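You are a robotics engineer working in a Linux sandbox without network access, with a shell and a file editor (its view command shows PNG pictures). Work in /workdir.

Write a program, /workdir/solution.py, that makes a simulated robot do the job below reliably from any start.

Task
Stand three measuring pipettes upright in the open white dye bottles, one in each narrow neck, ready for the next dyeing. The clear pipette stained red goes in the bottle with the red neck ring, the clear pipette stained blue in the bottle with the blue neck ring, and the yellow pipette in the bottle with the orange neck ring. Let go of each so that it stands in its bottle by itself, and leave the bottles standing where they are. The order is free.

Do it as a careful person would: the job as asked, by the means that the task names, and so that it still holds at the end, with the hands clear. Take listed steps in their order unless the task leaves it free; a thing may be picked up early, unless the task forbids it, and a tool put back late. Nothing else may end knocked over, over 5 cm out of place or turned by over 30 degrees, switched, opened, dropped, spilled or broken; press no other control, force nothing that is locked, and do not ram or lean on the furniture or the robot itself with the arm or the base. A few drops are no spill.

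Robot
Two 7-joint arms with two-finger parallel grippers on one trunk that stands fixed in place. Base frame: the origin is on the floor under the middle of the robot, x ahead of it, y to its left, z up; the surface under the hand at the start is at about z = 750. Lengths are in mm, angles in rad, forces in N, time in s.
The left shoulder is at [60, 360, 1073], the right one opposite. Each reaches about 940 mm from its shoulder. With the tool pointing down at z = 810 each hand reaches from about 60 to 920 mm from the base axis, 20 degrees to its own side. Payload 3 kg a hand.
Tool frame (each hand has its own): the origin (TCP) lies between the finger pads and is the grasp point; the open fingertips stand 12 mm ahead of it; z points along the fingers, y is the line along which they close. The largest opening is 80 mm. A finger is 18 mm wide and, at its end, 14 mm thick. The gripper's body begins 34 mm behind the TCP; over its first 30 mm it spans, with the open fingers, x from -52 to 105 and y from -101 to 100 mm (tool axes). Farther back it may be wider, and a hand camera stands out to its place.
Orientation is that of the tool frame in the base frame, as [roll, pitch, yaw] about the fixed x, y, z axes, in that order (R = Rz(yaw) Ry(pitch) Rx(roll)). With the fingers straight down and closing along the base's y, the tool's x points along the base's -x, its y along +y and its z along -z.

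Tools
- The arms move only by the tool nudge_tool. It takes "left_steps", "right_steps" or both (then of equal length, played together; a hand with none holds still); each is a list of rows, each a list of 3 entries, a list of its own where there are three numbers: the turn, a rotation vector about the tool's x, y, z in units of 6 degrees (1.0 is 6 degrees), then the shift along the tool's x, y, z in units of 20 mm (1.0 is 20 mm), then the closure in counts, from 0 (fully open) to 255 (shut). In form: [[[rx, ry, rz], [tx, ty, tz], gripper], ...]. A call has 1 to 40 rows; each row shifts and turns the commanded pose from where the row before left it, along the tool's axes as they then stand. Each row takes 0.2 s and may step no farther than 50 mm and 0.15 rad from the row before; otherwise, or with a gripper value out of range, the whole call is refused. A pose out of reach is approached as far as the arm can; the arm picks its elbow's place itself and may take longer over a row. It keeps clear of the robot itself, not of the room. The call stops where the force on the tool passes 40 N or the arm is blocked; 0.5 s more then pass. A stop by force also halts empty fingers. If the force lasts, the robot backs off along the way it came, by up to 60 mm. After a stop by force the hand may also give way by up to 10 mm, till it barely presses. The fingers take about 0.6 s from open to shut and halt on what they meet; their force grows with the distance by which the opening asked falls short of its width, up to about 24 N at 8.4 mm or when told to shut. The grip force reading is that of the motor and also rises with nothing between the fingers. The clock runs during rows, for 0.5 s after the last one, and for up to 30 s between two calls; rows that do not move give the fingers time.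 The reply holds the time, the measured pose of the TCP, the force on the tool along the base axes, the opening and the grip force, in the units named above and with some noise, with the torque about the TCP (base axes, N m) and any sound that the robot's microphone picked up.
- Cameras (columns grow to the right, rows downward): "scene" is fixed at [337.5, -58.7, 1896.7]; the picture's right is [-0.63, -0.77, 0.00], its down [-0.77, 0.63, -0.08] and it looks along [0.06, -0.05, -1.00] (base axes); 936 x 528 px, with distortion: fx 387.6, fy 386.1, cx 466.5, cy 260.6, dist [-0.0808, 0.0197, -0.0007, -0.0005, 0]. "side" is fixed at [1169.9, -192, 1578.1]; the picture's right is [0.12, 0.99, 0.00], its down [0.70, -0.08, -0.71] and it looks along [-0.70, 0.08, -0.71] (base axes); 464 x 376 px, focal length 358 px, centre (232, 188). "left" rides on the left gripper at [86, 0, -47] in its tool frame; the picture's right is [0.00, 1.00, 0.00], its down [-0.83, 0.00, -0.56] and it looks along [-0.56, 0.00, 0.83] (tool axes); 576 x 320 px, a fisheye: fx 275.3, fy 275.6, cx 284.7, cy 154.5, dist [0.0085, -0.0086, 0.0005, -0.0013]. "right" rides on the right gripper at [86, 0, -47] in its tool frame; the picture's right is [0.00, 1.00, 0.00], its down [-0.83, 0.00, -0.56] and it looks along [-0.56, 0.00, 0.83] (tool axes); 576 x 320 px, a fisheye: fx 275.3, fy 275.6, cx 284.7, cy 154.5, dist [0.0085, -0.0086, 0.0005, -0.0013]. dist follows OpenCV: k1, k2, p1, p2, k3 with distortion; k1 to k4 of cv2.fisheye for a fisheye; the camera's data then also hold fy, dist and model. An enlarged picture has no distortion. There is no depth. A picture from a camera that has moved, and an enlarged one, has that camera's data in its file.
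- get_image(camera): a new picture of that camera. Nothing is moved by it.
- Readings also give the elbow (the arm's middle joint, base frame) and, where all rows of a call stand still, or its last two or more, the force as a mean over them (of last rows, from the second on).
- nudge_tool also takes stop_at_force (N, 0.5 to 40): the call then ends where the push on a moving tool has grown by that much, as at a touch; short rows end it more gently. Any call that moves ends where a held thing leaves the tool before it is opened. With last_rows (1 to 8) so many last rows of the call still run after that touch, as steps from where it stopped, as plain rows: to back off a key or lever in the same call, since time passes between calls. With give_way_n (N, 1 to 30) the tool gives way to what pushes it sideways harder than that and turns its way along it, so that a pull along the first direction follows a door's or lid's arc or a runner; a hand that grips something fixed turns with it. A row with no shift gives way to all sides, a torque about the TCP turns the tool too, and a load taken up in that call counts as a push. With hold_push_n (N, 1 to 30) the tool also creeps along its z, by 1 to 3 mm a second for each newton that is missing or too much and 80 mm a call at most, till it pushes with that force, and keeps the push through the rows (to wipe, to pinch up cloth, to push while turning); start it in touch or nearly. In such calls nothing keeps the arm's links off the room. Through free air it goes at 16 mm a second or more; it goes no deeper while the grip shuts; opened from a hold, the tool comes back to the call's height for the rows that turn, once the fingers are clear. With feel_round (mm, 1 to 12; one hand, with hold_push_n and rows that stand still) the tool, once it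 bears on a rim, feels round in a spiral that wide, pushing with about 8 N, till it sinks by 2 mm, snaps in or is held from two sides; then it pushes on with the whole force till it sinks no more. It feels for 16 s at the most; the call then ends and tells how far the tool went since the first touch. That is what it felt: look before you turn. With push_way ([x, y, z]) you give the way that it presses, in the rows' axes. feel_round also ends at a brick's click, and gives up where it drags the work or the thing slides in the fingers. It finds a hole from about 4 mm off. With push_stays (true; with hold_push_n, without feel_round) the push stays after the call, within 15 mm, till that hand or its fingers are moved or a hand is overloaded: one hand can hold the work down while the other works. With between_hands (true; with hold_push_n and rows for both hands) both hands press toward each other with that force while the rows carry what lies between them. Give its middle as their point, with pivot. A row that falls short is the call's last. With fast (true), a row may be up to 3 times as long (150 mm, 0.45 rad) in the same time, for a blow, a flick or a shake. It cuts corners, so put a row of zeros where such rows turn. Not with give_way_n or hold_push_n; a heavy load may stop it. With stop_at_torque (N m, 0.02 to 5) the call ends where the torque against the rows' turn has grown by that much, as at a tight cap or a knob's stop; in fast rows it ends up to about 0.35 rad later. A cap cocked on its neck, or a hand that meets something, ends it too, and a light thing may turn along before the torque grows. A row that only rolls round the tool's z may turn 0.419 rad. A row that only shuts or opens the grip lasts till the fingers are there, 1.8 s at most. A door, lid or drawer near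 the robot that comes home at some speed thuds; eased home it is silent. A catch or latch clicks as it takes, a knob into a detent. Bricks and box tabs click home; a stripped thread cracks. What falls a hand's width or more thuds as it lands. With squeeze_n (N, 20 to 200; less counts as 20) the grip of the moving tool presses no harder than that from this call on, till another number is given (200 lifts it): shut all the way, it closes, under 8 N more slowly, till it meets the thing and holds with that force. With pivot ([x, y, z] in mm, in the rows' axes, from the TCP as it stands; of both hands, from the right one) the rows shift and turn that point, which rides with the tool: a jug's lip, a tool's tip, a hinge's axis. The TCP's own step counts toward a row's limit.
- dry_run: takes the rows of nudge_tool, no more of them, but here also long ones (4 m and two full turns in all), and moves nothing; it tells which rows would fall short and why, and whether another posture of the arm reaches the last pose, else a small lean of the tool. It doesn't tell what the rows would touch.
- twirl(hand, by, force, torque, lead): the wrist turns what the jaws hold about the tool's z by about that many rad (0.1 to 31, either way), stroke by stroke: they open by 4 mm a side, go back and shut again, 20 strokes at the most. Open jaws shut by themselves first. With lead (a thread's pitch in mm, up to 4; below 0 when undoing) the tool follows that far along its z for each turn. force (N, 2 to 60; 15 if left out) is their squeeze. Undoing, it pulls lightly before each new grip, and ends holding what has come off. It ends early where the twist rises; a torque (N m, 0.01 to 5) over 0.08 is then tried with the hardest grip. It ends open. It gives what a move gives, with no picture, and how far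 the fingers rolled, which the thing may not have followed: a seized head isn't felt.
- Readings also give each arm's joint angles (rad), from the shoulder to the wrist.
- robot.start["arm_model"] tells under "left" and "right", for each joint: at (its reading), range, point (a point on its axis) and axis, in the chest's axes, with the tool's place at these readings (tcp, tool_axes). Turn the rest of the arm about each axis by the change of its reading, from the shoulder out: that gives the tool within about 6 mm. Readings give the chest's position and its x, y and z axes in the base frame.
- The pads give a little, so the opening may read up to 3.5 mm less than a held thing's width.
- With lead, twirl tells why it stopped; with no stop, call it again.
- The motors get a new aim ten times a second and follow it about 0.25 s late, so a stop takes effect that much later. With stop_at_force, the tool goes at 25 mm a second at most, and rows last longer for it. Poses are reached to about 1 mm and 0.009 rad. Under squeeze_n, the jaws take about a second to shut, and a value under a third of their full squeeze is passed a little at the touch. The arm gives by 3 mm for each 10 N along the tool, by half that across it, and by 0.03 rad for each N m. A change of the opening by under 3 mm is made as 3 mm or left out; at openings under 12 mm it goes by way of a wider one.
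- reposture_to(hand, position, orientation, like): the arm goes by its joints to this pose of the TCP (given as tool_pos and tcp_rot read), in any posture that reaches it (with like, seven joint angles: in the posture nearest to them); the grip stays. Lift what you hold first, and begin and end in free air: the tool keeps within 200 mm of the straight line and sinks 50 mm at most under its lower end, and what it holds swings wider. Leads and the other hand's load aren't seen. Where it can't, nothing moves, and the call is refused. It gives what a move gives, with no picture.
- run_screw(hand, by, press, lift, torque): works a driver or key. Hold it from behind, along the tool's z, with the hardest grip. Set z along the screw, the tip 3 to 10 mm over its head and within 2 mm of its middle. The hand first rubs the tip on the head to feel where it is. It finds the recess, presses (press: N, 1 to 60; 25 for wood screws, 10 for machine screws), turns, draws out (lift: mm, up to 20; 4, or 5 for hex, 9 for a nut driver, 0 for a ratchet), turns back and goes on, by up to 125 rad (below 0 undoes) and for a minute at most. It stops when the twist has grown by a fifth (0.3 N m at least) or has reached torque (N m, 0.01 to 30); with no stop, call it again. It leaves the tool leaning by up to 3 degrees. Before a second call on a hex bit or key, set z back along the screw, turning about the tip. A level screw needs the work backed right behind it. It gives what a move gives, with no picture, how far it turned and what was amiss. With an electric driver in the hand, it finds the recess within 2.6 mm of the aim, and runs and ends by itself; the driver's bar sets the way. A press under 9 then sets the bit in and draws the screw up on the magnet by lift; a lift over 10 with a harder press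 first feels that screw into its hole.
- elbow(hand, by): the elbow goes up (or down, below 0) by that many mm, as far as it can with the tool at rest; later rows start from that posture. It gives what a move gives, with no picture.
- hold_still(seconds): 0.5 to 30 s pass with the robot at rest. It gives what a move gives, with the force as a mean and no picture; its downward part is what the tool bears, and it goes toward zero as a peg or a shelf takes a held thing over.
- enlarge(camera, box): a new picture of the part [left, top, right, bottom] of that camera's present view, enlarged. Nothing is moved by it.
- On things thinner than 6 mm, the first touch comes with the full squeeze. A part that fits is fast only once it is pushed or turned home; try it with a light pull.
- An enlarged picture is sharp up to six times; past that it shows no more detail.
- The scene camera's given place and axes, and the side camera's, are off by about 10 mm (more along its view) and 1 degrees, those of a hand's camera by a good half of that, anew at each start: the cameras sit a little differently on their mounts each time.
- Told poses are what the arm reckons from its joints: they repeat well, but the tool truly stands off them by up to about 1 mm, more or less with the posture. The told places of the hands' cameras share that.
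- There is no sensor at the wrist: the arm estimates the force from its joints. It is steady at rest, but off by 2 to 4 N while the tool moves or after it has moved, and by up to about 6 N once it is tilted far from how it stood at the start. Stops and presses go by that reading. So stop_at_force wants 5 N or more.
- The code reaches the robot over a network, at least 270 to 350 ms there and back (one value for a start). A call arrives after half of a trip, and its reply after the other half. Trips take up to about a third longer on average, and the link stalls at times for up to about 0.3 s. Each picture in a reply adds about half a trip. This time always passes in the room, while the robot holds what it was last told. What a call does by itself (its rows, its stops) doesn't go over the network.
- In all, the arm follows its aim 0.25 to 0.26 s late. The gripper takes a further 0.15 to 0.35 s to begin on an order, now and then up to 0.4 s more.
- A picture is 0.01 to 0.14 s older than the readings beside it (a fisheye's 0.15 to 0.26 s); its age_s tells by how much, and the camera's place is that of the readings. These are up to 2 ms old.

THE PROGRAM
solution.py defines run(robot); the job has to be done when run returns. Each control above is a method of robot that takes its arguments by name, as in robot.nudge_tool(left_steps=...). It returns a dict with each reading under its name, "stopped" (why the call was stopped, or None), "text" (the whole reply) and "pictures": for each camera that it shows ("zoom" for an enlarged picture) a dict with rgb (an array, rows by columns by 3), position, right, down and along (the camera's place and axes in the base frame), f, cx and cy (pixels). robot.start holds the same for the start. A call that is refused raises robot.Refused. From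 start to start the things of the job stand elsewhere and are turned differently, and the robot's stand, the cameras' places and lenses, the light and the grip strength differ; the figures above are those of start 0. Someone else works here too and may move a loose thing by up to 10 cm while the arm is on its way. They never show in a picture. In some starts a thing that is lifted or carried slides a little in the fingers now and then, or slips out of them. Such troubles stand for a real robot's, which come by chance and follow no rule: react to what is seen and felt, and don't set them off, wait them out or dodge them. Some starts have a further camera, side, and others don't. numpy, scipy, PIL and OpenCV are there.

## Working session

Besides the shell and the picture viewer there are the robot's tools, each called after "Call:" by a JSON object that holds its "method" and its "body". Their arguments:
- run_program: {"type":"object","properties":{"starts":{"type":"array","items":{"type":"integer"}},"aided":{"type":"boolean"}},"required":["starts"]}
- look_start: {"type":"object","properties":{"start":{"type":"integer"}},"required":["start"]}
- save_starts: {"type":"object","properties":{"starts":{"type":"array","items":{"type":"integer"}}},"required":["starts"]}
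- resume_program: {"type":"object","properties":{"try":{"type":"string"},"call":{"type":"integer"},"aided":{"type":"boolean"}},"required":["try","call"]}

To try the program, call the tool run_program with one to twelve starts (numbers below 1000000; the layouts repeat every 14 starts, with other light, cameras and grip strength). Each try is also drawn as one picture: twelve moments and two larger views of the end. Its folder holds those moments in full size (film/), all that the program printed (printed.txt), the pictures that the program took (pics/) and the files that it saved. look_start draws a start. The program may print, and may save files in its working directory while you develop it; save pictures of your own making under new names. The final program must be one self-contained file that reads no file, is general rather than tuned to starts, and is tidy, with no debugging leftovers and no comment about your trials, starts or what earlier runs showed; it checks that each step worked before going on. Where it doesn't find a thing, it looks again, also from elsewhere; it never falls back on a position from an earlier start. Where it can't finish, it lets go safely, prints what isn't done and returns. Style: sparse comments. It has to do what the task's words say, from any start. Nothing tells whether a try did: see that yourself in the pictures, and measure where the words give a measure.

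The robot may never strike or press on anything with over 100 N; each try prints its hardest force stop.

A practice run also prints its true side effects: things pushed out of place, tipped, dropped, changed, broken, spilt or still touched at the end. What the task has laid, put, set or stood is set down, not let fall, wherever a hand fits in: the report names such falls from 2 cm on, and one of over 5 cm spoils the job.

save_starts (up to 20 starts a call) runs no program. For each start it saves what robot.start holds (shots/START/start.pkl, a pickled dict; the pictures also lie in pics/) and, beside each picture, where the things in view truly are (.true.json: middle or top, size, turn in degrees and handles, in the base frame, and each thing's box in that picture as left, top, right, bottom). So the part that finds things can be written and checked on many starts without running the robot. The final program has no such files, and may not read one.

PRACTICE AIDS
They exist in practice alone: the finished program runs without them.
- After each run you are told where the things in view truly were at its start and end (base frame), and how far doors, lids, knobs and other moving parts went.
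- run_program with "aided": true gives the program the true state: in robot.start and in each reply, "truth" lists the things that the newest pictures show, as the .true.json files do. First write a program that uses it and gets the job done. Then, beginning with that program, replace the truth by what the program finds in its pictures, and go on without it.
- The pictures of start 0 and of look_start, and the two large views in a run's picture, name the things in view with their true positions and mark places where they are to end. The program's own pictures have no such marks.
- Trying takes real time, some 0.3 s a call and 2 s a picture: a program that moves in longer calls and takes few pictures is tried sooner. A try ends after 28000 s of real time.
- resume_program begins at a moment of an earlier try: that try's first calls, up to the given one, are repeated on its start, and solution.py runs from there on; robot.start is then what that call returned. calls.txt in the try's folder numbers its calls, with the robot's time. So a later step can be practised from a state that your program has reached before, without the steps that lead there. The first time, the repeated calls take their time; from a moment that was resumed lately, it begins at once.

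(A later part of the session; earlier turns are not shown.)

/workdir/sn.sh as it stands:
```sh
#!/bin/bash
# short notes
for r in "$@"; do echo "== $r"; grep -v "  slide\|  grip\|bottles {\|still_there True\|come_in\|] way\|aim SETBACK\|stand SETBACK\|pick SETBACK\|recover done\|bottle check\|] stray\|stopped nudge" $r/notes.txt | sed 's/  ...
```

Call:
{"method": "run_program", "body": {"starts": [364,365,374,377,378,379,388,391,393,402], "aided": false}}

```text
start 364: the program ran to its end; ended at 535 s after 186 calls; force stops 0; side effects: none; picture: runs/030_start364/film.png
truly, at the start (base frame, mm): red-stained pipette middle [707.0, -148.0, 801.0], turned 154.0 degrees; dye bottle middle [390.0, -50.0, 808.0], turned 90.0 degrees; blue-stained pipette middle [822.0, -335.0, 800.0], turned 93.0 degrees; dye bottle middle [340.0, -200.0, 808.0], turned 90.0 degrees; yellow pipette middle [316.0, 149.0, 755.0], turned 173.0 degrees; dye bottle middle [370.0, 70.0, 808.0], turned 90.0 degrees; orange-dotted dough ball middle [555.0, -330.0, 774.0], turned 90.0 degrees; scrap of dried leaf middle [358.0, -368.0, 752.0], turned 90.0 degrees; dye brush middle [732.0, 195.0, 756.0], turned -95.0 degrees; green pipette middle [587.0, 168.0, 755.0], turned 101.0 degrees; plastic bowl middle [510.0, -460.0, 780.0], turned 90.0 degrees; orange-flecked dough ball middle [575.0, -418.0, 774.0], turned 90.0 degrees; plastic bowl middle [485.0, 150.0, 777.0], turned 90.0 degrees; split dough ball middle [621.0, -269.0, 774.0], turned 90.0 degrees; dark dried chickpea middle [351.0, -471.0, 754.0], turned 90.0 degrees; wet dough lump middle [696.0, -69.0, 763.0]
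truly, at the end (base frame, mm): red-stained pipette middle [392.0, -47.0, 828.0], turned 16.0 degrees; dye bottle middle [390.0, -50.0, 808.0], turned 90.0 degrees; blue-stained pipette middle [340.0, -197.0, 832.0], turned -93.0 degrees; dye bottle middle [340.0, -200.0, 808.0], turned 90.0 degrees; yellow pipette middle [373.0, 75.0, 827.0], turned -115.0 degrees; dye bottle middle [370.0, 70.0, 808.0], turned 90.0 degrees; spray bottle middle [340.0, 500.0, 885.0], turned 150.0 degrees; lid middle [320.0, 350.0, 861.0], turned 84.0 degrees
truly, parts that move: yellow pipette bulb slides from 0 (shut) to 6 (open) mm: -0 at the start, -0 to 6 on the way, -0 at the end; green pipette bulb slides from 0 (shut) to 6 (open) mm: -0 at the start, -0 to -0 on the way, -0 at the end; red-stained pipette bulb slides from 0 (shut) to 6 (open) mm: -0 at the start, -0 to 6 on the way, -0 at the end; blue-stained pipette bulb slides from 0 (shut) to 6 (open) mm: -0 at the start, -0 to 4.3 on the way, -0 at the end

start 365: the program ran to its end; ended at 507 s after 180 calls; force stops 0; side effects: none; picture: runs/030_start365/film.png
truly, at the start (base frame, mm): red-stained pipette middle [807.0, 1.0, 801.0], turned 154.0 degrees; dye bottle middle [490.0, 100.0, 808.0], turned 90.0 degrees; blue-stained pipette middle [922.0, -186.0, 800.0], turned 93.0 degrees; dye bottle middle [440.0, -50.0, 808.0], turned 90.0 degrees; yellow pipette middle [649.0, 183.0, 755.0], turned 4.0 degrees; dye bottle middle [470.0, 220.0, 808.0], turned 90.0 degrees; orange-dotted dough ball middle [655.0, -180.0, 774.0], turned 90.0 degrees; plastic bowl middle [610.0, -310.0, 780.0], turned 90.0 degrees; scrap of dried leaf middle [458.0, -218.0, 752.0], turned 90.0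 degrees; orange-flecked dough ball middle [675.0, -268.0, 774.0], turned 90.0 degrees; lid middle [420.0, 500.0, 861.0], turned 84.0 degrees; split dough ball middle [721.0, -119.0, 774.0], turned 90.0 degrees; plastic bowl middle [585.0, 300.0, 777.0], turned 90.0 degrees; blue-patched dough ball middle [722.0, -251.0, 775.0], turned 90.0 degrees; dark dried chickpea middle [451.0, -321.0, 754.0], turned 90.0 degrees; spray bottle trigger middle [472.0, 632.0, 975.0], turned to -0.0 degrees (shut 0.0, open 20.0)
truly, at the end (base frame, mm): red-stained pipette middle [493.0, 102.0, 828.0], turned -17.0 degrees; dye bottle middle [490.0, 100.0, 808.0], turned 90.0 degrees; blue-stained pipette middle [438.0, -50.0, 833.0], turned -65.0 degrees; dye bottle middle [440.0, -50.0, 808.0], turned 90.0 degrees; dye bottle middle [470.0, 220.0, 808.0], turned 90.0 degrees; spray bottle trigger middle [472.0, 632.0, 975.0], turned to -0.0 degrees (shut 0.0, open 20.0); lid middle [420.0, 500.0, 861.0], turned 84.0 degrees; spray bottle middle [440.0, 650.0, 885.0], turned 150.0 degrees; dye bottle middle [420.0, 500.0, 808.0], turned 84.0 degrees; unopened bag of flour middle [415.0, -690.0, 834.0], turned 82.0 degrees
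truly, parts that move: spray bottle trigger turns from 0 (shut) to 20 (open) degrees: -0 at the start, -0 to -0 on the way, -0 at the end; red-stained pipette bulb slides from 0 (shut) to 6 (open) mm: -0 at the start, -0 to 6 on the way, -0 at the end; blue-stained pipette bulb slides from 0 (shut) to 6 (open) mm: -0 at the start, -0 to 2.1 on the way, -0 at the end; yellow pipette bulb slides from 0 (shut) to 6 (open) mm: -0 at the start, -0 to 6 on the way, -0 at the end; green pipette bulb slides from 0 (shut) to 6 (open) mm: -0 at the start, -0 to -0 on the way, -0 at the end; kitchen scale tare button slides from 0 (shut) to 2 (open) mm: -0 at the start, -0 to -0 on the way, -0 at the end

start 374: the program ran to its end; ended at 684 s after 228 calls; force stops 0; side effects: none; picture: runs/030_start374/film.png
truly, at the start (base frame, mm): red-stained pipette middle [807.0, 1.0, 801.0], turned 154.0 degrees; dye bottle middle [490.0, 100.0, 808.0], turned 90.0 degrees; blue-stained pipette middle [922.0, -186.0, 800.0], turned 93.0 degrees; dye bottle middle [440.0, -50.0, 808.0], turned 90.0 degrees; yellow pipette middle [654.0, 183.0, 755.0], turned 1.0 degrees; dye bottle middle [470.0, 220.0, 808.0], turned 90.0 degrees; plastic bowl middle [585.0, 300.0, 777.0], turned 90.0 degrees; lid middle [420.0, 500.0, 861.0], turned 84.0 degrees; lid middle [460.0, 390.0, 758.0], turned 90.0 degrees; plastic bowl middle [575.0, 455.0, 777.0], turned 90.0 degrees; green pipette middle [687.0, 318.0, 755.0], turned 101.0 degrees; spray bottle trigger middle [472.0, 632.0, 975.0], turned to -0.0 degrees (shut 0.0, open 20.0); lid middle [400.0, 360.0, 758.0], turned 90.0 degrees; dye bottle middle [420.0, 500.0, 808.0], turned 84.0 degrees; lid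 middle [400.0, 420.0, 758.0], turned 90.0 degrees; orange-dotted dough ball middle [655.0, -180.0, 774.0], turned 90.0 degrees
truly, at the end (base frame, mm): red-stained pipette middle [490.0, 102.0, 828.0], turned 153.0 degrees; dye bottle middle [490.0, 100.0, 808.0], turned 90.0 degrees; blue-stained pipette middle [441.0, -50.0, 833.0], turned -116.0 degrees; dye bottle middle [440.0, -50.0, 808.0], turned 90.0 degrees; yellow pipette middle [469.0, 226.0, 827.0], turned -89.0 degrees; dye bottle middle [470.0, 220.0, 808.0], turned 90.0 degrees; spray bottle trigger middle [472.0, 632.0, 975.0], turned to -0.0 degrees (shut 0.0, open 20.0); lid middle [420.0, 500.0, 861.0], turned 84.0 degrees; spray bottle middle [440.0, 650.0, 885.0], turned 150.0 degrees; unopened bag of flour middle [415.0, -690.0, 834.0], turned 82.0 degrees; dye bottle middle [420.0, 500.0, 808.0], turned 84.0 degrees
truly, parts that move: spray bottle trigger turns from 0 (shut) to 20 (open) degrees: -0 at the start, -0 to -0 on the way, -0 at the end; yellow pipette bulb slides from 0 (shut) to 6 (open) mm: -0 at the start, -0 to 6 on the way, -0 at the end; red-stained pipette bulb slides from 0 (shut) to 6 (open) mm: -0 at the start, -0 to 6.1 on the way, -0 at the end; green pipette bulb slides from 0 (shut) to 6 (open) mm: -0 at the start, -0 to -0 on the way, -0 at the end; blue-stained pipette bulb slides from 0 (shut) to 6 (open) mm: -0 at the start, -0 to 2.6 on the way, -0 at the end; kitchen scale tare button slides from 0 (shut) to 2 (open) mm: -0 at the start, -0 to -0 on the way, -0 at the end
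red pipette: the other hand does not reach the bulb

start 377: the program ran to its end; ended at 707 s after 231 calls; force stops 0; side effects: none; picture: runs/030_start377/film.png
truly, at the start (base frame, mm): red-stained pipette middle [807.0, 2.0, 801.0], turned 154.0 degrees; dye bottle middle [490.0, 100.0, 808.0], turned 90.0 degrees; blue-stained pipette middle [922.0, -185.0, 800.0], turned 93.0 degrees; dye bottle middle [440.0, -50.0, 808.0], turned 90.0 degrees; yellow pipette middle [736.0, 221.0, 755.0], turned 0.0 degrees; dye bottle middle [470.0, 220.0, 808.0], turned 90.0 degrees; lid middle [420.0, 500.0, 861.0], turned 84.0 degrees; plastic bowl middle [585.0, 300.0, 777.0], turned 90.0 degrees; spray bottle trigger middle [471.0, 632.0, 975.0], turned to -0.0 degrees (shut 0.0, open 20.0); orange-dotted dough ball middle [655.0, -180.0, 774.0], turned 90.0 degrees; split dough ball middle [721.0, -119.0, 774.0], turned 90.0 degrees; lid middle [460.0, 390.0, 758.0], turned 90.0 degrees; blue-patched dough ball middle [722.0, -251.0, 775.0], turned 90.0 degrees; plastic bowl middle [575.0, 455.0, 777.0], turned 90.0 degrees; lid middle [400.0, 360.0, 758.0], turned 90.0 degrees; orange-flecked dough ball middle [675.0, -268.0, 774.0], turned 90.0 degrees
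truly, at the end (base frame, mm): red-stained pipette middle [488.0, 100.0, 828.0], turned -128.0 degrees; dye bottle middle [490.0, 100.0, 808.0], turned 90.0 degrees; blue-stained pipette middle [440.0, -49.0, 832.0], turned -122.0 degrees; dye bottle middle [440.0, -50.0, 808.0], turned 90.0 degrees; yellow pipette middle [468.0, 226.0, 827.0], turned -74.0 degrees; dye bottle middle [470.0, 220.0, 808.0], turned 90.0 degrees; spray bottle trigger middle [471.0, 632.0, 975.0], turned to -0.0 degrees (shut 0.0, open 20.0); lid middle [420.0, 500.0, 861.0], turned 84.0 degrees; spray bottle middle [440.0, 650.0, 885.0], turned 150.0 degrees; unopened bag of flour middle [415.0, -690.0, 834.0], turned 82.0 degrees; dye bottle middle [420.0, 500.0, 808.0], turned 84.0 degrees
truly, parts that move: spray bottle trigger turns from 0 (shut) to 20 (open) degrees: -0 at the start, -0 to -0 on the way, -0 at the end; red-stained pipette bulb slides from 0 (shut) to 6 (open) mm: -0 at the start, -0 to 6 on the way, -0 at the end; yellow pipette bulb slides from 0 (shut) to 6 (open) mm: -0 at the start, -0 to 6.1 on the way, -0 at the end; green pipette bulb slides from 0 (shut) to 6 (open) mm: -0 at the start, -0 to -0 on the way, -0 at the end; blue-stained pipette bulb slides from 0 (shut) to 6 (open) mm: -0 at the start, -0 to 2.1 on the way, -0 at the end; kitchen scale tare button slides from 0 (shut) to 2 (open) mm: -0 at the start, -0 to -0 on the way, -0 at the end
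red pipette: the other hand does not reach the bulb

start 378: the program ran to its end; ended at 512 s after 189 calls; force stops 0; side effects: none; picture: runs/030_start378/film.png
truly, at the start (base frame, mm): red-stained pipette middle [707.0, -149.0, 801.0], turned 154.0 degrees; dye bottle middle [390.0, -50.0, 808.0], turned 90.0 degrees; blue-stained pipette middle [822.0, -336.0, 800.0], turned 93.0 degrees; dye bottle middle [340.0, -200.0, 808.0], turned 90.0 degrees; yellow pipette middle [316.0, 148.0, 755.0], turned 173.0 degrees; dye bottle middle [370.0, 70.0, 808.0], turned 90.0 degrees; orange-dotted dough ball middle [555.0, -330.0, 774.0], turned 90.0 degrees; split dough ball middle [621.0, -269.0, 774.0], turned 90.0 degrees; orange-flecked dough ball middle [575.0, -418.0, 774.0], turned 90.0 degrees; blue-patched dough ball middle [622.0, -401.0, 775.0], turned 90.0 degrees; plastic bowl middle [510.0, -460.0, 780.0], turned 90.0 degrees; green pipette middle [587.0, 168.0, 755.0], turned 101.0 degrees; orange and pink dough ball middle [721.0, -231.0, 775.0], turned 90.0 degrees; dye brush middle [732.0, 195.0, 756.0], turned -95.0 degrees; plastic bowl middle [485.0, 150.0, 777.0], turned 90.0 degrees; scrap of dried leaf middle [358.0, -368.0, 752.0], turned 90.0 degrees
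truly, at the end (base frame, mm): red-stained pipette middle [390.0, -47.0, 828.0], turned 159.0 degrees; dye bottle middle [390.0, -50.0, 808.0], turned 90.0 degrees; blue-stained pipette middle [338.0, -200.0, 831.0], turned 24.0 degrees; dye bottle middle [340.0, -200.0, 808.0], turned 90.0 degrees; yellow pipette middle [372.0, 75.0, 827.0], turned -113.0 degrees; dye bottle middle [370.0, 70.0, 808.0], turned 90.0 degrees; spray bottle trigger middle [372.0, 482.0, 975.0], turned to -0.0 degrees (shut 0.0, open 20.0); spray bottle middle [340.0, 500.0, 885.0], turned 150.0 degrees; lid middle [320.0, 350.0, 861.0], turned 84.0 degrees
truly, parts that move: yellow pipette bulb slides from 0 (shut) to 6 (open) mm: -0 at the start, -0 to 6 on the way, -0 at the end; green pipette bulb slides from 0 (shut) to 6 (open) mm: -0 at the start, -0 to -0 on the way, -0 at the end; red-stained pipette bulb slides from 0 (shut) to 6 (open) mm: -0 at the start, -0 to 6 on the way, -0 at the end; blue-stained pipette bulb slides from 0 (shut) to 6 (open) mm: -0 at the start, -0 to 4.6 on the way, -0 at the end; spray bottle trigger turns from 0 (shut) to 20 (open) degrees: -0 at the start, -0 to -0 on the way, -0 at the end

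start 379: the program ran to its end; ended at 765 s after 267 calls; force stops 0; side effects: none; picture: runs/030_start379/film.png
truly, at the start (base frame, mm): red-stained pipette middle [807.0, 2.0, 801.0], turned 154.0 degrees; dye bottle middle [490.0, 100.0, 808.0], turned 90.0 degrees; blue-stained pipette middle [922.0, -185.0, 800.0], turned 93.0 degrees; dye bottle middle [440.0, -50.0, 808.0], turned 90.0 degrees; yellow pipette middle [649.0, 183.0, 755.0], turned 4.0 degrees; dye bottle middle [470.0, 220.0, 808.0], turned 90.0 degrees; plastic bowl middle [610.0, -310.0, 780.0], turned 90.0 degrees; orange-flecked dough ball middle [675.0, -268.0, 774.0], turned 90.0 degrees; orange-dotted dough ball middle [655.0, -180.0, 774.0], turned 90.0 degrees; blue-patched dough ball middle [722.0, -251.0, 775.0], turned 90.0 degrees; plastic bowl middle [585.0, 300.0, 777.0], turned 90.0 degrees; dented dough ball middle [680.0, -379.0, 776.0], turned 90.0 degrees; split dough ball middle [721.0, -119.0, 774.0], turned 90.0 degrees; green pipette middle [687.0, 318.0, 755.0], turned 101.0 degrees; lid middle [420.0, 500.0, 861.0], turned 84.0 degrees; scrap of dried leaf middle [458.0, -218.0, 752.0], turned 90.0 degrees
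truly, at the end (base frame, mm): red-stained pipette middle [490.0, 101.0, 828.0], turned 6.0 degrees; dye bottle middle [490.0, 100.0, 808.0], turned 90.0 degrees; blue-stained pipette middle [438.0, -50.0, 831.0], turned 30.0 degrees; dye bottle middle [440.0, -50.0, 808.0], turned 90.0 degrees; yellow pipette middle [469.0, 226.0, 827.0], turned -79.0 degrees; dye bottle middle [470.0, 220.0, 808.0], turned 90.0 degrees; spray bottle trigger middle [471.0, 632.0, 975.0], turned to -0.0 degrees (shut 0.0, open 20.0); lid middle [420.0, 500.0, 861.0], turned 84.0 degrees; spray bottle middle [440.0, 650.0, 885.0], turned 150.0 degrees; unopened bag of flour middle [415.0, -690.0, 834.0], turned 82.0 degrees; dye bottle middle [420.0, 500.0, 808.0], turned 84.0 degrees
truly, parts that move: spray bottle trigger turns from 0 (shut) to 20 (open) degrees: -0 at the start, -0 to -0 on the way, -0 at the end; yellow pipette bulb slides from 0 (shut) to 6 (open) mm: -0 at the start, -0 to 6 on the way, -0 at the end; red-stained pipette bulb slides from 0 (shut) to 6 (open) mm: -0 at the start, -0 to 3.1 on the way, -0 at the end; green pipette bulb slides from 0 (shut) to 6 (open) mm: -0 at the start, -0 to -0 on the way, -0 at the end; blue-stained pipette bulb slides from 0 (shut) to 6 (open) mm: -0 at the start, -0 to 2.9 on the way, -0 at the end; kitchen scale tare button slides from 0 (shut) to 2 (open) mm: -0 at the start, -0 to -0 on the way, -0 at the end
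red pipette: the other hand does not reach the bulb
blue pipette: the other hand does not reach the bulb
blue pipette: reposture_to was refused: it found no way there; nothing moved

start 388: the program ran to its end; ended at 521 s after 182 calls; force stops 0; side effects: none; picture: runs/030_start388/film.png
truly, at the start (base frame, mm): red-stained pipette middle [807.0, 2.0, 801.0], turned 154.0 degrees; dye bottle middle [490.0, 100.0, 808.0], turned 90.0 degrees; blue-stained pipette middle [922.0, -185.0, 800.0], turned 93.0 degrees; dye bottle middle [440.0, -50.0, 808.0], turned 90.0 degrees; yellow pipette middle [654.0, 183.0, 755.0], turned 1.0 degrees; dye bottle middle [470.0, 220.0, 808.0], turned 90.0 degrees; plastic bowl middle [610.0, -310.0, 780.0], turned 90.0 degrees; orange-dotted dough ball middle [655.0, -180.0, 774.0], turned 90.0 degrees; orange-flecked dough ball middle [675.0, -268.0, 774.0], turned 90.0 degrees; blue-patched dough ball middle [722.0, -251.0, 775.0], turned 90.0 degrees; lid middle [420.0, 500.0, 861.0], turned 84.0 degrees; dented dough ball middle [680.0, -379.0, 776.0], turned 90.0 degrees; split dough ball middle [721.0, -119.0, 774.0], turned 90.0 degrees; scrap of dried leaf middle [458.0, -218.0, 752.0], turned 90.0 degrees; plastic bowl middle [585.0, 300.0, 777.0], turned 90.0 degrees; dark dried chickpea middle [451.0, -320.0, 754.0], turned 90.0 degrees
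truly, at the end (base frame, mm): red-stained pipette middle [492.0, 103.0, 828.0], turned 46.0 degrees; dye bottle middle [490.0, 100.0, 808.0], turned 90.0 degrees; blue-stained pipette middle [443.0, -48.0, 832.0], turned -106.0 degrees; dye bottle middle [440.0, -50.0, 808.0], turned 90.0 degrees; yellow pipette middle [468.0, 225.0, 827.0], turned -72.0 degrees; dye bottle middle [470.0, 220.0, 808.0], turned 90.0 degrees; spray bottle trigger middle [471.0, 632.0, 975.0], turned to -0.0 degrees (shut 0.0, open 20.0); lid middle [420.0, 500.0, 861.0], turned 84.0 degrees; spray bottle middle [440.0, 650.0, 885.0], turned 150.0 degrees; unopened bag of flour middle [415.0, -690.0, 834.0], turned 82.0 degrees; dye bottle middle [420.0, 500.0, 808.0], turned 84.0 degrees
truly, parts that move: spray bottle trigger turns from 0 (shut) to 20 (open) degrees: -0 at the start, -0 to -0 on the way, -0 at the end; red-stained pipette bulb slides from 0 (shut) to 6 (open) mm: -0 at the start, -0 to 6 on the way, -0 at the end; blue-stained pipette bulb slides from 0 (shut) to 6 (open) mm: -0 at the start, -0 to 3.3 on the way, -0 at the end; yellow pipette bulb slides from 0 (shut) to 6 (open) mm: -0 at the start, -0 to 6 on the way, -0 at the end; green pipette bulb slides from 0 (shut) to 6 (open) mm: -0 at the start, -0 to -0 on the way, -0 at the end

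start 391: the program ran to its end; ended at 552 s after 200 calls; force stops 0; side effects: none; picture: runs/030_start391/film.png
truly, at the start (base frame, mm): red-stained pipette middle [807.0, 1.0, 801.0], turned 154.0 degrees; dye bottle middle [490.0, 100.0, 808.0], turned 90.0 degrees; blue-stained pipette middle [922.0, -186.0, 800.0], turned 93.0 degrees; dye bottle middle [440.0, -50.0, 808.0], turned 90.0 degrees; yellow pipette middle [736.0, 221.0, 755.0], turned 0.0 degrees; dye bottle middle [470.0, 220.0, 808.0], turned 90.0 degrees; lid middle [420.0, 500.0, 861.0], turned 84.0 degrees; plastic bowl middle [610.0, -310.0, 780.0], turned 90.0 degrees; orange-dotted dough ball middle [655.0, -180.0, 774.0], turned 90.0 degrees; plastic bowl middle [585.0, 300.0, 777.0], turned 90.0 degrees; lid middle [400.0, 360.0, 758.0], turned 90.0 degrees; spray bottle trigger middle [472.0, 632.0, 975.0], turned to -0.0 degrees (shut 0.0, open 20.0); lid middle [460.0, 390.0, 758.0], turned 90.0 degrees; orange-flecked dough ball middle [675.0, -268.0, 774.0], turned 90.0 degrees; scrap of dried leaf middle [458.0, -218.0, 752.0], turned 90.0 degrees; dye bottle middle [420.0, 500.0, 808.0], turned 84.0 degrees
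truly, at the end (base frame, mm): red-stained pipette middle [493.0, 100.0, 828.0], turned -80.0 degrees; dye bottle middle [490.0, 100.0, 808.0], turned 90.0 degrees; blue-stained pipette middle [440.0, -51.0, 833.0], turned 122.0 degrees; dye bottle middle [440.0, -50.0, 808.0], turned 90.0 degrees; yellow pipette middle [470.0, 226.0, 827.0], turned -85.0 degrees; dye bottle middle [470.0, 220.0, 808.0], turned 90.0 degrees; spray bottle trigger middle [472.0, 632.0, 975.0], turned to -0.0 degrees (shut 0.0, open 20.0); lid middle [420.0, 500.0, 861.0], turned 84.0 degrees; spray bottle middle [440.0, 650.0, 885.0], turned 150.0 degrees; dye bottle middle [420.0, 500.0, 808.0], turned 84.0 degrees; unopened bag of flour middle [415.0, -690.0, 834.0], turned 82.0 degrees
truly, parts that move: spray bottle trigger turns from 0 (shut) to 20 (open) degrees: -0 at the start, -0 to -0 on the way, -0 at the end; red-stained pipette bulb slides from 0 (shut) to 6 (open) mm: -0 at the start, -0 to 6 on the way, -0 at the end; yellow pipette bulb slides from 0 (shut) to 6 (open) mm: -0 at the start, -0 to 6 on the way, -0 at the end; green pipette bulb slides from 0 (shut) to 6 (open) mm: -0 at the start, -0 to -0 on the way, -0 at the end; blue-stained pipette bulb slides from 0 (shut) to 6 (open) mm: -0 at the start, -0 to 1.4 on the way, -0 at the end; kitchen scale tare button slides from 0 (shut) to 2 (open) mm: -0 at the start, -0 to -0 on the way, -0 at the end

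start 393: the program ran to its end; ended at 501 s after 180 calls; force stops 0; side effects: none; picture: runs/030_start393/film.png
truly, at the start (base frame, mm): red-stained pipette middle [807.0, 2.0, 801.0], turned 154.0 degrees; dye bottle middle [490.0, 100.0, 808.0], turned 90.0 degrees; blue-stained pipette middle [922.0, -185.0, 800.0], turned 93.0 degrees; dye bottle middle [440.0, -50.0, 808.0], turned 90.0 degrees; yellow pipette middle [649.0, 183.0, 755.0], turned 4.0 degrees; dye bottle middle [470.0, 220.0, 808.0], turned 90.0 degrees; orange-dotted dough ball middle [655.0, -180.0, 774.0], turned 90.0 degrees; plastic bowl middle [610.0, -310.0, 780.0], turned 90.0 degrees; orange-flecked dough ball middle [675.0, -268.0, 774.0], turned 90.0 degrees; blue-patched dough ball middle [722.0, -251.0, 775.0], turned 90.0 degrees; plastic bowl middle [585.0, 300.0, 777.0], turned 90.0 degrees; split dough ball middle [721.0, -119.0, 774.0], turned 90.0 degrees; dented dough ball middle [680.0, -379.0, 776.0], turned 90.0 degrees; scrap of dried leaf middle [458.0, -218.0, 752.0], turned 90.0 degrees; lid middle [400.0, 360.0, 758.0], turned 90.0 degrees; dark dried chickpea middle [451.0, -320.0, 754.0], turned 90.0 degrees
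truly, at the end (base frame, mm): red-stained pipette middle [493.0, 103.0, 828.0], turned 99.0 degrees; dye bottle middle [490.0, 100.0, 808.0], turned 90.0 degrees; blue-stained pipette middle [438.0, -50.0, 831.0], turned 43.0 degrees; dye bottle middle [440.0, -50.0, 808.0], turned 90.0 degrees; dye bottle middle [470.0, 220.0, 808.0], turned 90.0 degrees; spray bottle trigger middle [471.0, 632.0, 975.0], turned to -0.0 degrees (shut 0.0, open 20.0); lid middle [420.0, 500.0, 861.0], turned 84.0 degrees; spray bottle middle [440.0, 650.0, 885.0], turned 150.0 degrees; unopened bag of flour middle [415.0, -690.0, 834.0], turned 82.0 degrees; dye bottle middle [420.0, 500.0, 808.0], turned 84.0 degrees
truly, parts that move: spray bottle trigger turns from 0 (shut) to 20 (open) degrees: -0 at the start, -0 to -0 on the way, -0 at the end; red-stained pipette bulb slides from 0 (shut) to 6 (open) mm: -0 at the start, -0 to 6 on the way, -0 at the end; blue-stained pipette bulb slides from 0 (shut) to 6 (open) mm: -0 at the start, -0 to 2.8 on the way, -0 at the end; yellow pipette bulb slides from 0 (shut) to 6 (open) mm: -0 at the start, -0 to 6 on the way, -0 at the end; green pipette bulb slides from 0 (shut) to 6 (open) mm: -0 at the start, -0 to -0 on the way, -0 at the end; kitchen scale tare button slides from 0 (shut) to 2 (open) mm: -0 at the start, -0 to -0 on the way, -0 at the end

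start 402: the program ran to its end; ended at 516 s after 184 calls; force stops 0; side effects: none; picture: runs/030_start402/film.png
truly, at the start (base frame, mm): red-stained pipette middle [807.0, 2.0, 801.0], turned 154.0 degrees; dye bottle middle [490.0, 100.0, 808.0], turned 90.0 degrees; blue-stained pipette middle [922.0, -185.0, 800.0], turned 93.0 degrees; dye bottle middle [440.0, -50.0, 808.0], turned 90.0 degrees; yellow pipette middle [654.0, 183.0, 755.0], turned 1.0 degrees; dye bottle middle [470.0, 220.0, 808.0], turned 90.0 degrees; lid middle [420.0, 500.0, 861.0], turned 84.0 degrees; spray bottle trigger middle [471.0, 632.0, 975.0], turned to -0.0 degrees (shut 0.0, open 20.0); lid middle [400.0, 360.0, 758.0], turned 90.0 degrees; plastic bowl middle [585.0, 300.0, 777.0], turned 90.0 degrees; lid middle [460.0, 390.0, 758.0], turned 90.0 degrees; orange-dotted dough ball middle [655.0, -180.0, 774.0], turned 90.0 degrees; dye bottle middle [420.0, 500.0, 808.0], turned 84.0 degrees; lid middle [400.0, 420.0, 758.0], turned 90.0 degrees; plastic bowl middle [610.0, -310.0, 780.0], turned 90.0 degrees; orange-flecked dough ball middle [675.0, -268.0, 774.0], turned 90.0 degrees
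truly, at the end (base frame, mm): red-stained pipette middle [492.0, 100.0, 828.0], turned -71.0 degrees; dye bottle middle [490.0, 100.0, 808.0], turned 90.0 degrees; blue-stained pipette middle [438.0, -49.0, 831.0], turned 9.0 degrees; dye bottle middle [440.0, -50.0, 808.0], turned 90.0 degrees; yellow pipette middle [470.0, 222.0, 828.0], turned -85.0 degrees; dye bottle middle [470.0, 220.0, 808.0], turned 90.0 degrees; spray bottle trigger middle [471.0, 632.0, 975.0], turned to -0.0 degrees (shut 0.0, open 20.0); lid middle [420.0, 500.0, 861.0], turned 84.0 degrees; spray bottle middle [440.0, 650.0, 885.0], turned 150.0 degrees; dye bottle middle [420.0, 500.0, 808.0], turned 84.0 degrees; unopened bag of flour middle [415.0, -690.0, 834.0], turned 82.0 degrees
truly, parts that move: spray bottle trigger turns from 0 (shut) to 20 (open) degrees: -0 at the start, -0 to -0 on the way, -0 at the end; yellow pipette bulb slides from 0 (shut) to 6 (open) mm: -0 at the start, -0 to 6 on the way, -0 at the end; red-stained pipette bulb slides from 0 (shut) to 6 (open) mm: -0 at the start, -0 to 6 on the way, -0 at the end; green pipette bulb slides from 0 (shut) to 6 (open) mm: -0 at the start, -0 to -0 on the way, -0 at the end; blue-stained pipette bulb slides from 0 (shut) to 6 (open) mm: -0 at the start, -0 to 3.3 on the way, -0 at the end; kitchen scale tare button slides from 0 (shut) to 2 (open) mm: -0 at the start, -0 to -0 on the way, -0 at the end
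```

```bash
cd /workdir && export OMP_NUM_THREADS=1 OPENBLAS_NUM_THREADS=1 && for s in 365 374 377 379 388 391 393 402; do ./sn.sh runs/030_start$s | grep -E "==|plan_grip|hover|fit_load|SETB|REFU|put_down" | sed -n '1p;5,$p' | cut -c1-150; done
```

```text
== runs/030_start365
[ 79  239s] plan_grip 2s right u=-8 a=60 flip=1 roll=-11 open=24 cost 2.67 [816.9  -7.7 809. ] 0.97 m=[ 8.072e+02 -1.000e-01  8.013e+02] a=[-0.821, 0.
[ 91  274s] hover right 1s cost 2.74 depth 40.0 z [-0.61, 0.61, -0.5]
[ 95  282s] fit_load 0.3s right 0.39 m=[-13.8  -0.3   7.3] a=[-0.866, -0.002, -0.5] shift 1.2 w 6.5
[128  382s] plan_grip 5s right u=-18 a=76 flip=1 roll=-36 open=34 cost 3.22 [ 916.6 -203.4  806.2] 0.85 m=[ 920.7 -185.2  799.1] a=[-0.053, 0.999, -0.
[140  418s] hover right 1s cost 3.02 depth 31.8 z [-0.84, 0.49, -0.24]
[146  430s] fit_load 0.3s right 0.47 m=[-18.5   0.3   4.3] a=[-0.97, -0.004, -0.243] shift 1.2 w 6.5
== runs/030_start374
[ 55  168s] hover left 0s cost 1.71 depth 100.2 z [-0.94, -0.25, -0.25]
[ 59  177s] fit_load 0.3s left 0.64 m=[-49.5  -3.   23.1] a=[0.968, -0.002, -0.25] shift 12.8 w 6.1
[ 84  254s] plan_grip 2s right u=-8 a=60 flip=1 roll=-11 open=24 cost 2.39 [815.9  -8.2 809. ] 0.90 m=[ 8.061e+02 -5.000e-01  8.012e+02] a=[-0.821, 0.
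[ 96  287s] hover right 1s cost 2.73 depth 40.0 z [-0.61, 0.61, -0.5]
[100  294s] fit_load 0.4s right 0.40 m=[-7.5  0.   9.9] a=[-0.86, -0.006, -0.511] shift 6.5 w 6.5
[104  300s] hand_over SETBACK the other hand does not reach the bulb
[111  338s] put_down done red
[127  398s] plan_grip 13s right u=-8 a=76 flip=1 roll=0 open=34 cost 1.47 [576.5 117.  764.4] 0.71 m=[583.8 112.8 754.9] a=[0.867, -0.496, 0.036]
[140  448s] hover right 1s cost 1.90 depth 40.0 z [-0.69, 0.69, -0.24]
[144  455s] fit_load 0.4s right 0.39 m=[-9.5  0.6  7.1] a=[-0.971, 0.0, -0.239] shift 1.1 w 6.1
[176  550s] plan_grip 7s right u=-28 a=76 flip=1 roll=-36 open=24 cost 2.71 [ 919.1 -213.6  803.9] 0.77 m=[ 920.5 -185.5  799.8] a=[-0.055, 0.998, -0.
[188  590s] hover right 1s cost 3.26 depth 24.5 z [-0.84, 0.49, -0.24]
[195  602s] fit_load 0.3s right 0.39 m=[-27.2   0.   -3.8] a=[-0.965, -0.001, -0.261] shift 3.6 w 6.8
== runs/030_start377
[ 57  183s] hover left 0s cost 0.15 depth 110.0 z [-0.95, -0.25, -0.2]
[ 61  191s] fit_load 0.3s left 0.69 m=[-52.7  -2.2  20.5] a=[0.98, -0.002, -0.199] shift 2.1 w 6.1
[ 86  269s] plan_grip 3s left u=12 a=56 flip=1 roll=11 open=24 cost 2.86 [801.8   5.3 816.8] 0.90 m=[8.066e+02 3.000e-01 8.015e+02] a=[-0.823, 0.407, 
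[ 98  304s] hover left 1s cost 3.11 depth 40.0 z [-0.41, -0.72, -0.56]
[104  316s] fit_load 0.4s left 0.46 m=[ 4.1 -0.8 15.8] a=[-0.82, 0.011, -0.573] shift 2.0 w 6.4
[108  322s] hand_over SETBACK the other hand does not reach the bulb
[117  362s] put_down done red
[131  417s] plan_grip 8s left u=12 a=60 flip=1 roll=0 open=34 cost 1.41 [689.1 210.2 766.1] 0.68 m=[686.8 221.5 755.1] a=[0.199, -0.979, 0.043]
[143  456s] hover left 1s cost 3.81 depth 36.9 z [-0.61, -0.61, -0.5]
[148  466s] fit_load 0.3s left 0.50 m=[ 7.1 -0.7 15. ] a=[-0.866, 0.004, -0.5] shift 2.2 w 6.4
[179  569s] plan_grip 6s right u=-28 a=76 flip=1 roll=-36 open=34 cost 2.89 [ 917.6 -212.6  807.3] 0.88 m=[ 921.  -184.4  800.4] a=[-0.055, 0.998, 0.0
[192  611s] hover right 1s cost 2.99 depth 26.1 z [-0.84, 0.49, -0.24]
[198  622s] fit_load 0.4s right 0.35 m=[-28.1  -0.9   3.2] a=[-0.974, -0.003, -0.227] shift 3.1 w 6.6
== runs/030_start379
[ 55  168s] hover left 0s cost 0.08 depth 110.0 z [-0.93, -0.25, -0.26]
[ 59  177s] fit_load 0.3s left 0.67 m=[-49.8  -4.6  22.4] a=[0.965, 0.002, -0.262] shift 9.8 w 6.3
[ 60  179s] hover left 0s cost 0.08 depth 110.0 z [-0.93, -0.25, -0.26]
[ 65  188s] fit_load 0.3s left 0.69 m=[-48.3  -3.9  21.6] a=[0.965, -0.001, -0.262] shift 2.0 w 6.3
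[ 90  261s] plan_grip 6s left u=12 a=56 flip=1 roll=11 open=24 cost 2.87 [801.7   6.3 816.5] 0.91 m=[806.5   1.2 801.3] a=[-0.823, 0.409, 0.394]
[102  295s] hover left 1s cost 3.11 depth 40.0 z [-0.41, -0.72, -0.56]
[107  305s] fit_load 0.3s left 0.44 m=[11.3  0.4 20.2] a=[-0.811, 0.01, -0.585] shift 9.4 w 6.7
[111  311s] hand_over SETBACK the other hand does not reach the bulb
[119  353s] put_down done red
[134  405s] plan_grip 23s left u=12 a=76 flip=1 roll=-0 open=34 cost 0.70 [725.4 236.6 765.1] 0.70 m=[718.9 246.9 758.8] a=[0.533, -0.845, -0.03]
[146  460s] hover left 1s cost 4.10 depth 26.1 z [-0.69, -0.69, -0.24]
[151  469s] fit_load 0.3s left 0.46 m=[9.8 1.  9. ] a=[-0.973, -0.001, -0.229] shift 1.7 w 6.7
[182  568s] plan_grip 6s right u=-28 a=76 flip=1 roll=-36 open=24 cost 2.77 [ 917.  -213.9  806.4] 0.81 m=[ 920.1 -185.6  800.3] a=[-0.055, 0.998, 0.0
[195  607s] hover right 1s cost 3.08 depth 25.1 z [-0.84, 0.49, -0.24]
[201  618s] fit_load 0.3s right 0.41 m=[-28.2  -0.6   0.6] a=[-0.958, -0.004, -0.287] shift 4.2 w 6.7
[205  624s] hand_over SETBACK the other hand does not reach the bulb
[210  636s] hover right 1s cost 3.03 depth 28.8 z [-0.83, 0.48, -0.29]
[215  645s] fit_load 0.3s right 0.42 m=[-28.4  -1.3  -0. ] a=[-0.957, -0.002, -0.29] shift 1.0 w 6.7
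[220  654s]   REFUSED reposture_to it found no way there; nothing moved {'position': [484.52, 48.0, 1126.09], 'like': [0.77, -0.13, -0.11, 2.09, -0.07
[223  660s] hand_over SETBACK reposture_to was refused: it found no way there; nothing moved
[227  674s] hover right 0s cost 3.83 depth 28.5 z [-0.83, 0.48, -0.29]
[233  686s] fit_load 0.3s right 0.42 m=[-27.8  -0.8   0.5] a=[-0.958, -0.001, -0.287] shift 1.1 w 6.7
== runs/030_start388
[ 79  247s] plan_grip 4s right u=-23 a=60 flip=1 roll=-11 open=24 cost 2.62 [828.4 -13.9 803.8] 0.96 m=[ 8.063e+02 -1.000e-01  8.020e+02] a=[-0.82, 0.
[ 92  285s] hover right 1s cost 2.52 depth 34.2 z [-0.61, 0.61, -0.5]
[ 96  292s] fit_load 0.4s right 0.40 m=[-26.    0.5  -0.3] a=[-0.867, -0.002, -0.499] shift 0.8 w 6.2
[129  392s] plan_grip 4s right u=-28 a=90 flip=-1 roll=24 open=34 cost 0.65 [ 920.2 -212.9  804.6] 0.85 m=[ 920.7 -184.8  800.1] a=[-0.054, 0.999, 0.0
[141  429s] hover right 1s cost 3.28 depth 33.0 z [-0.87, 0.5, -0.0]
[147  442s] fit_load 0.4s right 0.46 m=[26.7  0.1  4.3] a=[1.0, 0.001, -0.005] shift 1.7 w 6.5
== runs/030_start391
[ 57  169s] hover left 0s cost 0.98 depth 104.5 z [-0.93, -0.25, -0.26]
[ 61  177s] fit_load 0.3s left 0.68 m=[-48.7  -1.8  22.2] a=[0.967, 0.002, -0.255] shift 7.5 w 6.4
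[ 86  257s] plan_grip 5s right u=-8 a=64 flip=1 roll=-11 open=24 cost 2.45 [816.3  -6.8 808.3] 0.87 m=[8.069e+02 3.000e-01 8.020e+02] a=[-0.821, 0.408
[ 98  293s] hover right 1s cost 2.22 depth 40.0 z [-0.64, 0.64, -0.44]
[102  299s] fit_load 0.3s right 0.37 m=[-11.5  -0.2   8.7] a=[-0.915, -0.005, -0.404] shift 5.2 w 6.4
[103  302s] hover right 1s cost 1.21 depth 40.0 z [-0.65, 0.64, -0.4]
[108  312s] fit_load 0.4s right 0.42 m=[-11.9  -0.6   7.9] a=[-0.911, -0.007, -0.412] shift 1.4 w 6.4
[141  410s] plan_grip 5s right u=-18 a=76 flip=1 roll=-36 open=24 cost 3.09 [ 917.1 -203.2  805.4] 0.85 m=[ 920.9 -185.   799. ] a=[-0.054, 0.999, 0.0
[154  445s] hover right 1s cost 2.92 depth 33.7 z [-0.84, 0.49, -0.24]
[160  457s] fit_load 0.3s right 0.41 m=[-18.2   1.    5.2] a=[-0.98, -0.001, -0.198] shift 5.2 w 6.7
[161  460s] hover right 1s cost 2.07 depth 34.0 z [-0.85, 0.49, -0.2]
[167  475s] fit_load 0.3s right 0.41 m=[-18.1  -0.3   4.8] a=[-0.98, -0.001, -0.198] shift 1.4 w 6.7
== runs/030_start393
[ 78  235s] plan_grip 2s right u=-13 a=60 flip=1 roll=-11 open=24 cost 2.94 [821.   -8.2 806.6] 0.94 m=[807.1   1.5 800.7] a=[-0.822, 0.406, 0.399]
[ 90  267s] hover right 1s cost 2.71 depth 40.0 z [-0.61, 0.61, -0.5]
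[ 94  274s] fit_load 0.4s right 0.40 m=[-16.7  -0.9   4.9] a=[-0.875, -0.001, -0.484] shift 2.1 w 6.3
[127  373s] plan_grip 6s right u=-28 a=68 flip=1 roll=-36 open=34 cost 3.09 [ 916.3 -213.2  809.2] 0.87 m=[ 921.3 -184.9  800.3] a=[-0.054, 0.999, 0.0
[139  410s] hover right 1s cost 2.76 depth 30.2 z [-0.46, 0.8, -0.37]
[145  424s] fit_load 0.3s right 0.42 m=[-29.5  -0.3   1. ] a=[-0.935, -0.001, -0.353] shift 2.9 w 6.3
== runs/030_start402
[ 56  168s] hover left 0s cost 0.20 depth 110.0 z [-0.98, 0.01, -0.21]
[ 60  178s] fit_load 0.3s left 0.70 m=[-52.   -2.9  20.4] a=[0.979, -0.007, -0.206] shift 0.7 w 5.9
[ 85  254s] plan_grip 4s right u=-8 a=64 flip=1 roll=-11 open=24 cost 2.53 [815.7  -6.7 808. ] 0.96 m=[8.065e+02 2.000e-01 8.022e+02] a=[-0.821, 0.407
[ 97  289s] hover right 1s cost 2.30 depth 40.0 z [-0.64, 0.64, -0.44]
[101  296s] fit_load 0.4s right 0.41 m=[-12.   -0.2   6.6] a=[-0.895, -0.007, -0.447] shift 1.9 w 6.3
[134  392s] plan_grip 6s right u=-18 a=76 flip=1 roll=-36 open=24 cost 3.32 [ 917.3 -202.6  805.7] 0.87 m=[ 920.6 -184.4  799.9] a=[-0.053, 0.999, 0.0
[146  430s] hover right 1s cost 2.93 depth 33.9 z [-0.84, 0.49, -0.24]
[152  443s] fit_load 0.3s right 0.46 m=[-17.5   0.2   2.8] a=[-0.969, -0.003, -0.249] shift 1.9 w 6.3
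```

```bash
cd /workdir && export OMP_NUM_THREADS=1 OPENBLAS_NUM_THREADS=1 && python t_take.py runs/030_start374/state_104_over.pkl runs/030_start377/state_108_over.pkl runs/030_start379/state_111_over.pkl runs/030_start379/state_205_over.pkl | head -30 | cut -c1-200; sed -n '/^\[21[5-9]/,/^\[227/p' runs/030_start379/notes.txt | cut -c1-420
```

```text
runs/030_start374/state_104_over.pkl red 40.25061932386018 u -1.4232555321609885 [ 0.41  0.65  0.16  1.72  0.96  1.3  -2.34]
  giver: grips 0 reached [ True  True] own [162.89 164.38] link [172.06 246.53] palm [ 77.13  58.87  42.56  74.11 132.19 149.77]
  standing None
runs/030_start377/state_108_over.pkl red 39.458173004876926 u 12.40783195801757 [ 0.12  0.31  0.12  2.2   0.96  1.23 -2.49]
  giver: grips 0 reached [ True  True] own [168.41 172.23] link [191.53 121.54] palm [ 20.3    6.11   5.73  63.04 116.6  127.69]
  standing None
runs/030_start379/state_111_over.pkl red 40.89534052425631 u 20.935586227819957 [ 0.13  0.29  0.11  2.2   0.96  1.24 -2.47]
  giver: grips 0 reached [ True  True] own [168.18 171.97] link [199.94 120.54] palm [ 27.72  13.16  12.38  69.19 129.65  99.91]
  standing None
runs/030_start379/state_205_over.pkl blue 24.849743130468937 u -26.79725687063977 [ 0.28  0.66  0.06  1.85  0.82  1.74 -2.65]
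  giver: grips 62 reached [ True  True] own [164.56 167.02] link [116.46  75.93] palm [10.41  4.86  3.66 67.9  69.   86.77]
[[  0.66   0.6    1.     1.    -3.09 204.65  55.14  -0.04   0.02  -1.  ]
 [  0.16   0.85   1.     1.   -20.33 228.64  55.15  -0.04   0.02  -1.  ]
 [  0.2    0.71   1.     1.   -14.61 233.33  55.15  -0.04   0.02  -1.  ]
 [  0.25   0.5    1.     1.     2.55 239.1   55.17  -0.04   0.02  -1.  ]
 [  0.29   0.7    1.     1.    36.3  227.41  55.17  -0.04   0.02  -1.  ]
 [  0.33   0.86   1.     1.    13.87 228.62  55.13  -0.04   0.02  -1.  ]
 [  0.37   0.6    1.     1.    -3.09 233.32  55.14  -0.04   0.02  -1.  ]
 [  0.42   0.85   1.     1.   -20.38 239.1   55.15  -0.04   0.02  -1.  ]
 [  0.46   0.71   1.     1.   -14.62 227.42  55.15  -0.04   0.02  -1.  ]
 [  0.5    0.5    1.     1.    -2.53 228.64  55.17  -0.04   0.02  -1.  ]
 [  0.93   0.7    1.     1.   -20.48 250.49  55.17  -0.04   0.02  -1.  ]
 [  1.98   0.86   1.     1.   -19.06 167.    55.13  -0.04   0.02  -1.  ]
 [  0.66   0.32   1.     1.    -4.86 205.48  63.13  -0.04   0.02  -1.  ]
 [  0.16   0.57   1.     1.   -22.52 229.17  63.27  -0.04   0.02  -1.  ]
 [  0.2    0.75   1.     1.   -13.48 233.87  63.14  -0.04   0.02  -1.  ]
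 [  0.24   0.82   1.     1.     3.52 239.61  63.16  -0.04   0.02  -1.  ]
 [  0.29   0.75   1.     1.    37.06 228.08  63.26  -0.04   0.02  -1.  ]
 [  0.33   0.57   1.     1.    13.98 229.15  63.12  -0.04   0.02  -1.  ]
 [  0.37   0.32   1.     1.    -4.95 233.86  63.13  -0.04   0.02  -1.  ]
[215  645s] fit_load 0.3s right 0.42 m=[-28.4  -1.3  -0. ] a=[-0.957, -0.002, -0.29] shift 1.0 w 6.7 base [441.1 -49.  963.6] each [0.38, 0.46]
[215  645s] bottles {'blue': [440.3, -49.0, 867.1]}
[215  645s] way [ -0.8  -0.  -50.7]
[216  648s]   slide right True [447.3 -54.3 920.6] err [ 0.6 -0.1  0.7] F [-0.1, 2.7, -1.9]
[217  648s] bottle check [-0.2  0.1  0. ] 0.59
[217  648s] stray 0.0 score 0.47
[218  651s]   slide right True [446.8 -54.2 886. ] err [0.1 0.  0.3] F [-0.3, 0.5, 0.3]
[219  651s] bottle check [-0.2  0.2  0. ] 0.55
[219  651s] stray 0.0 score 0.46
[220  654s]   grip left 36.0 36.5
[220  654s]   REFUSED reposture_to it found no way there; nothing moved {'position': [484.52, 48.0, 1126.09], 'like': [0.77, -0.13, -0.11, 2.09, -0.07, 1.13, 0.11]} from [0.824, -0.01, 0.536, 2.196, -0.806, 1.309, 1.187] [0.283, 0.641, 0.065, 1.862, 0.796, 1.695, -2.648] left
[220  654s] come_in SETBACK reposture_to was refused: it found no way there; nothing moved
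[221  655s]   grip left 36.0 36.5
[223  660s] hand_over SETBACK reposture_to was refused: it found no way there; nothing moved
[223  660s] stand SETBACK reposture_to was refused: it found no way there; nothing moved
[224  662s]   slide right True [446.  -54.3 984.9] err [-0.4 -0.2 -0.3] F [0.9, 1.1, -0.8]
[225  666s] recover done
[227  674s]   slide right True [446.4 -54.2 935.9] err [-0.4 -0.  -0. ] F [-0.8, 1.0, 0.9]
```

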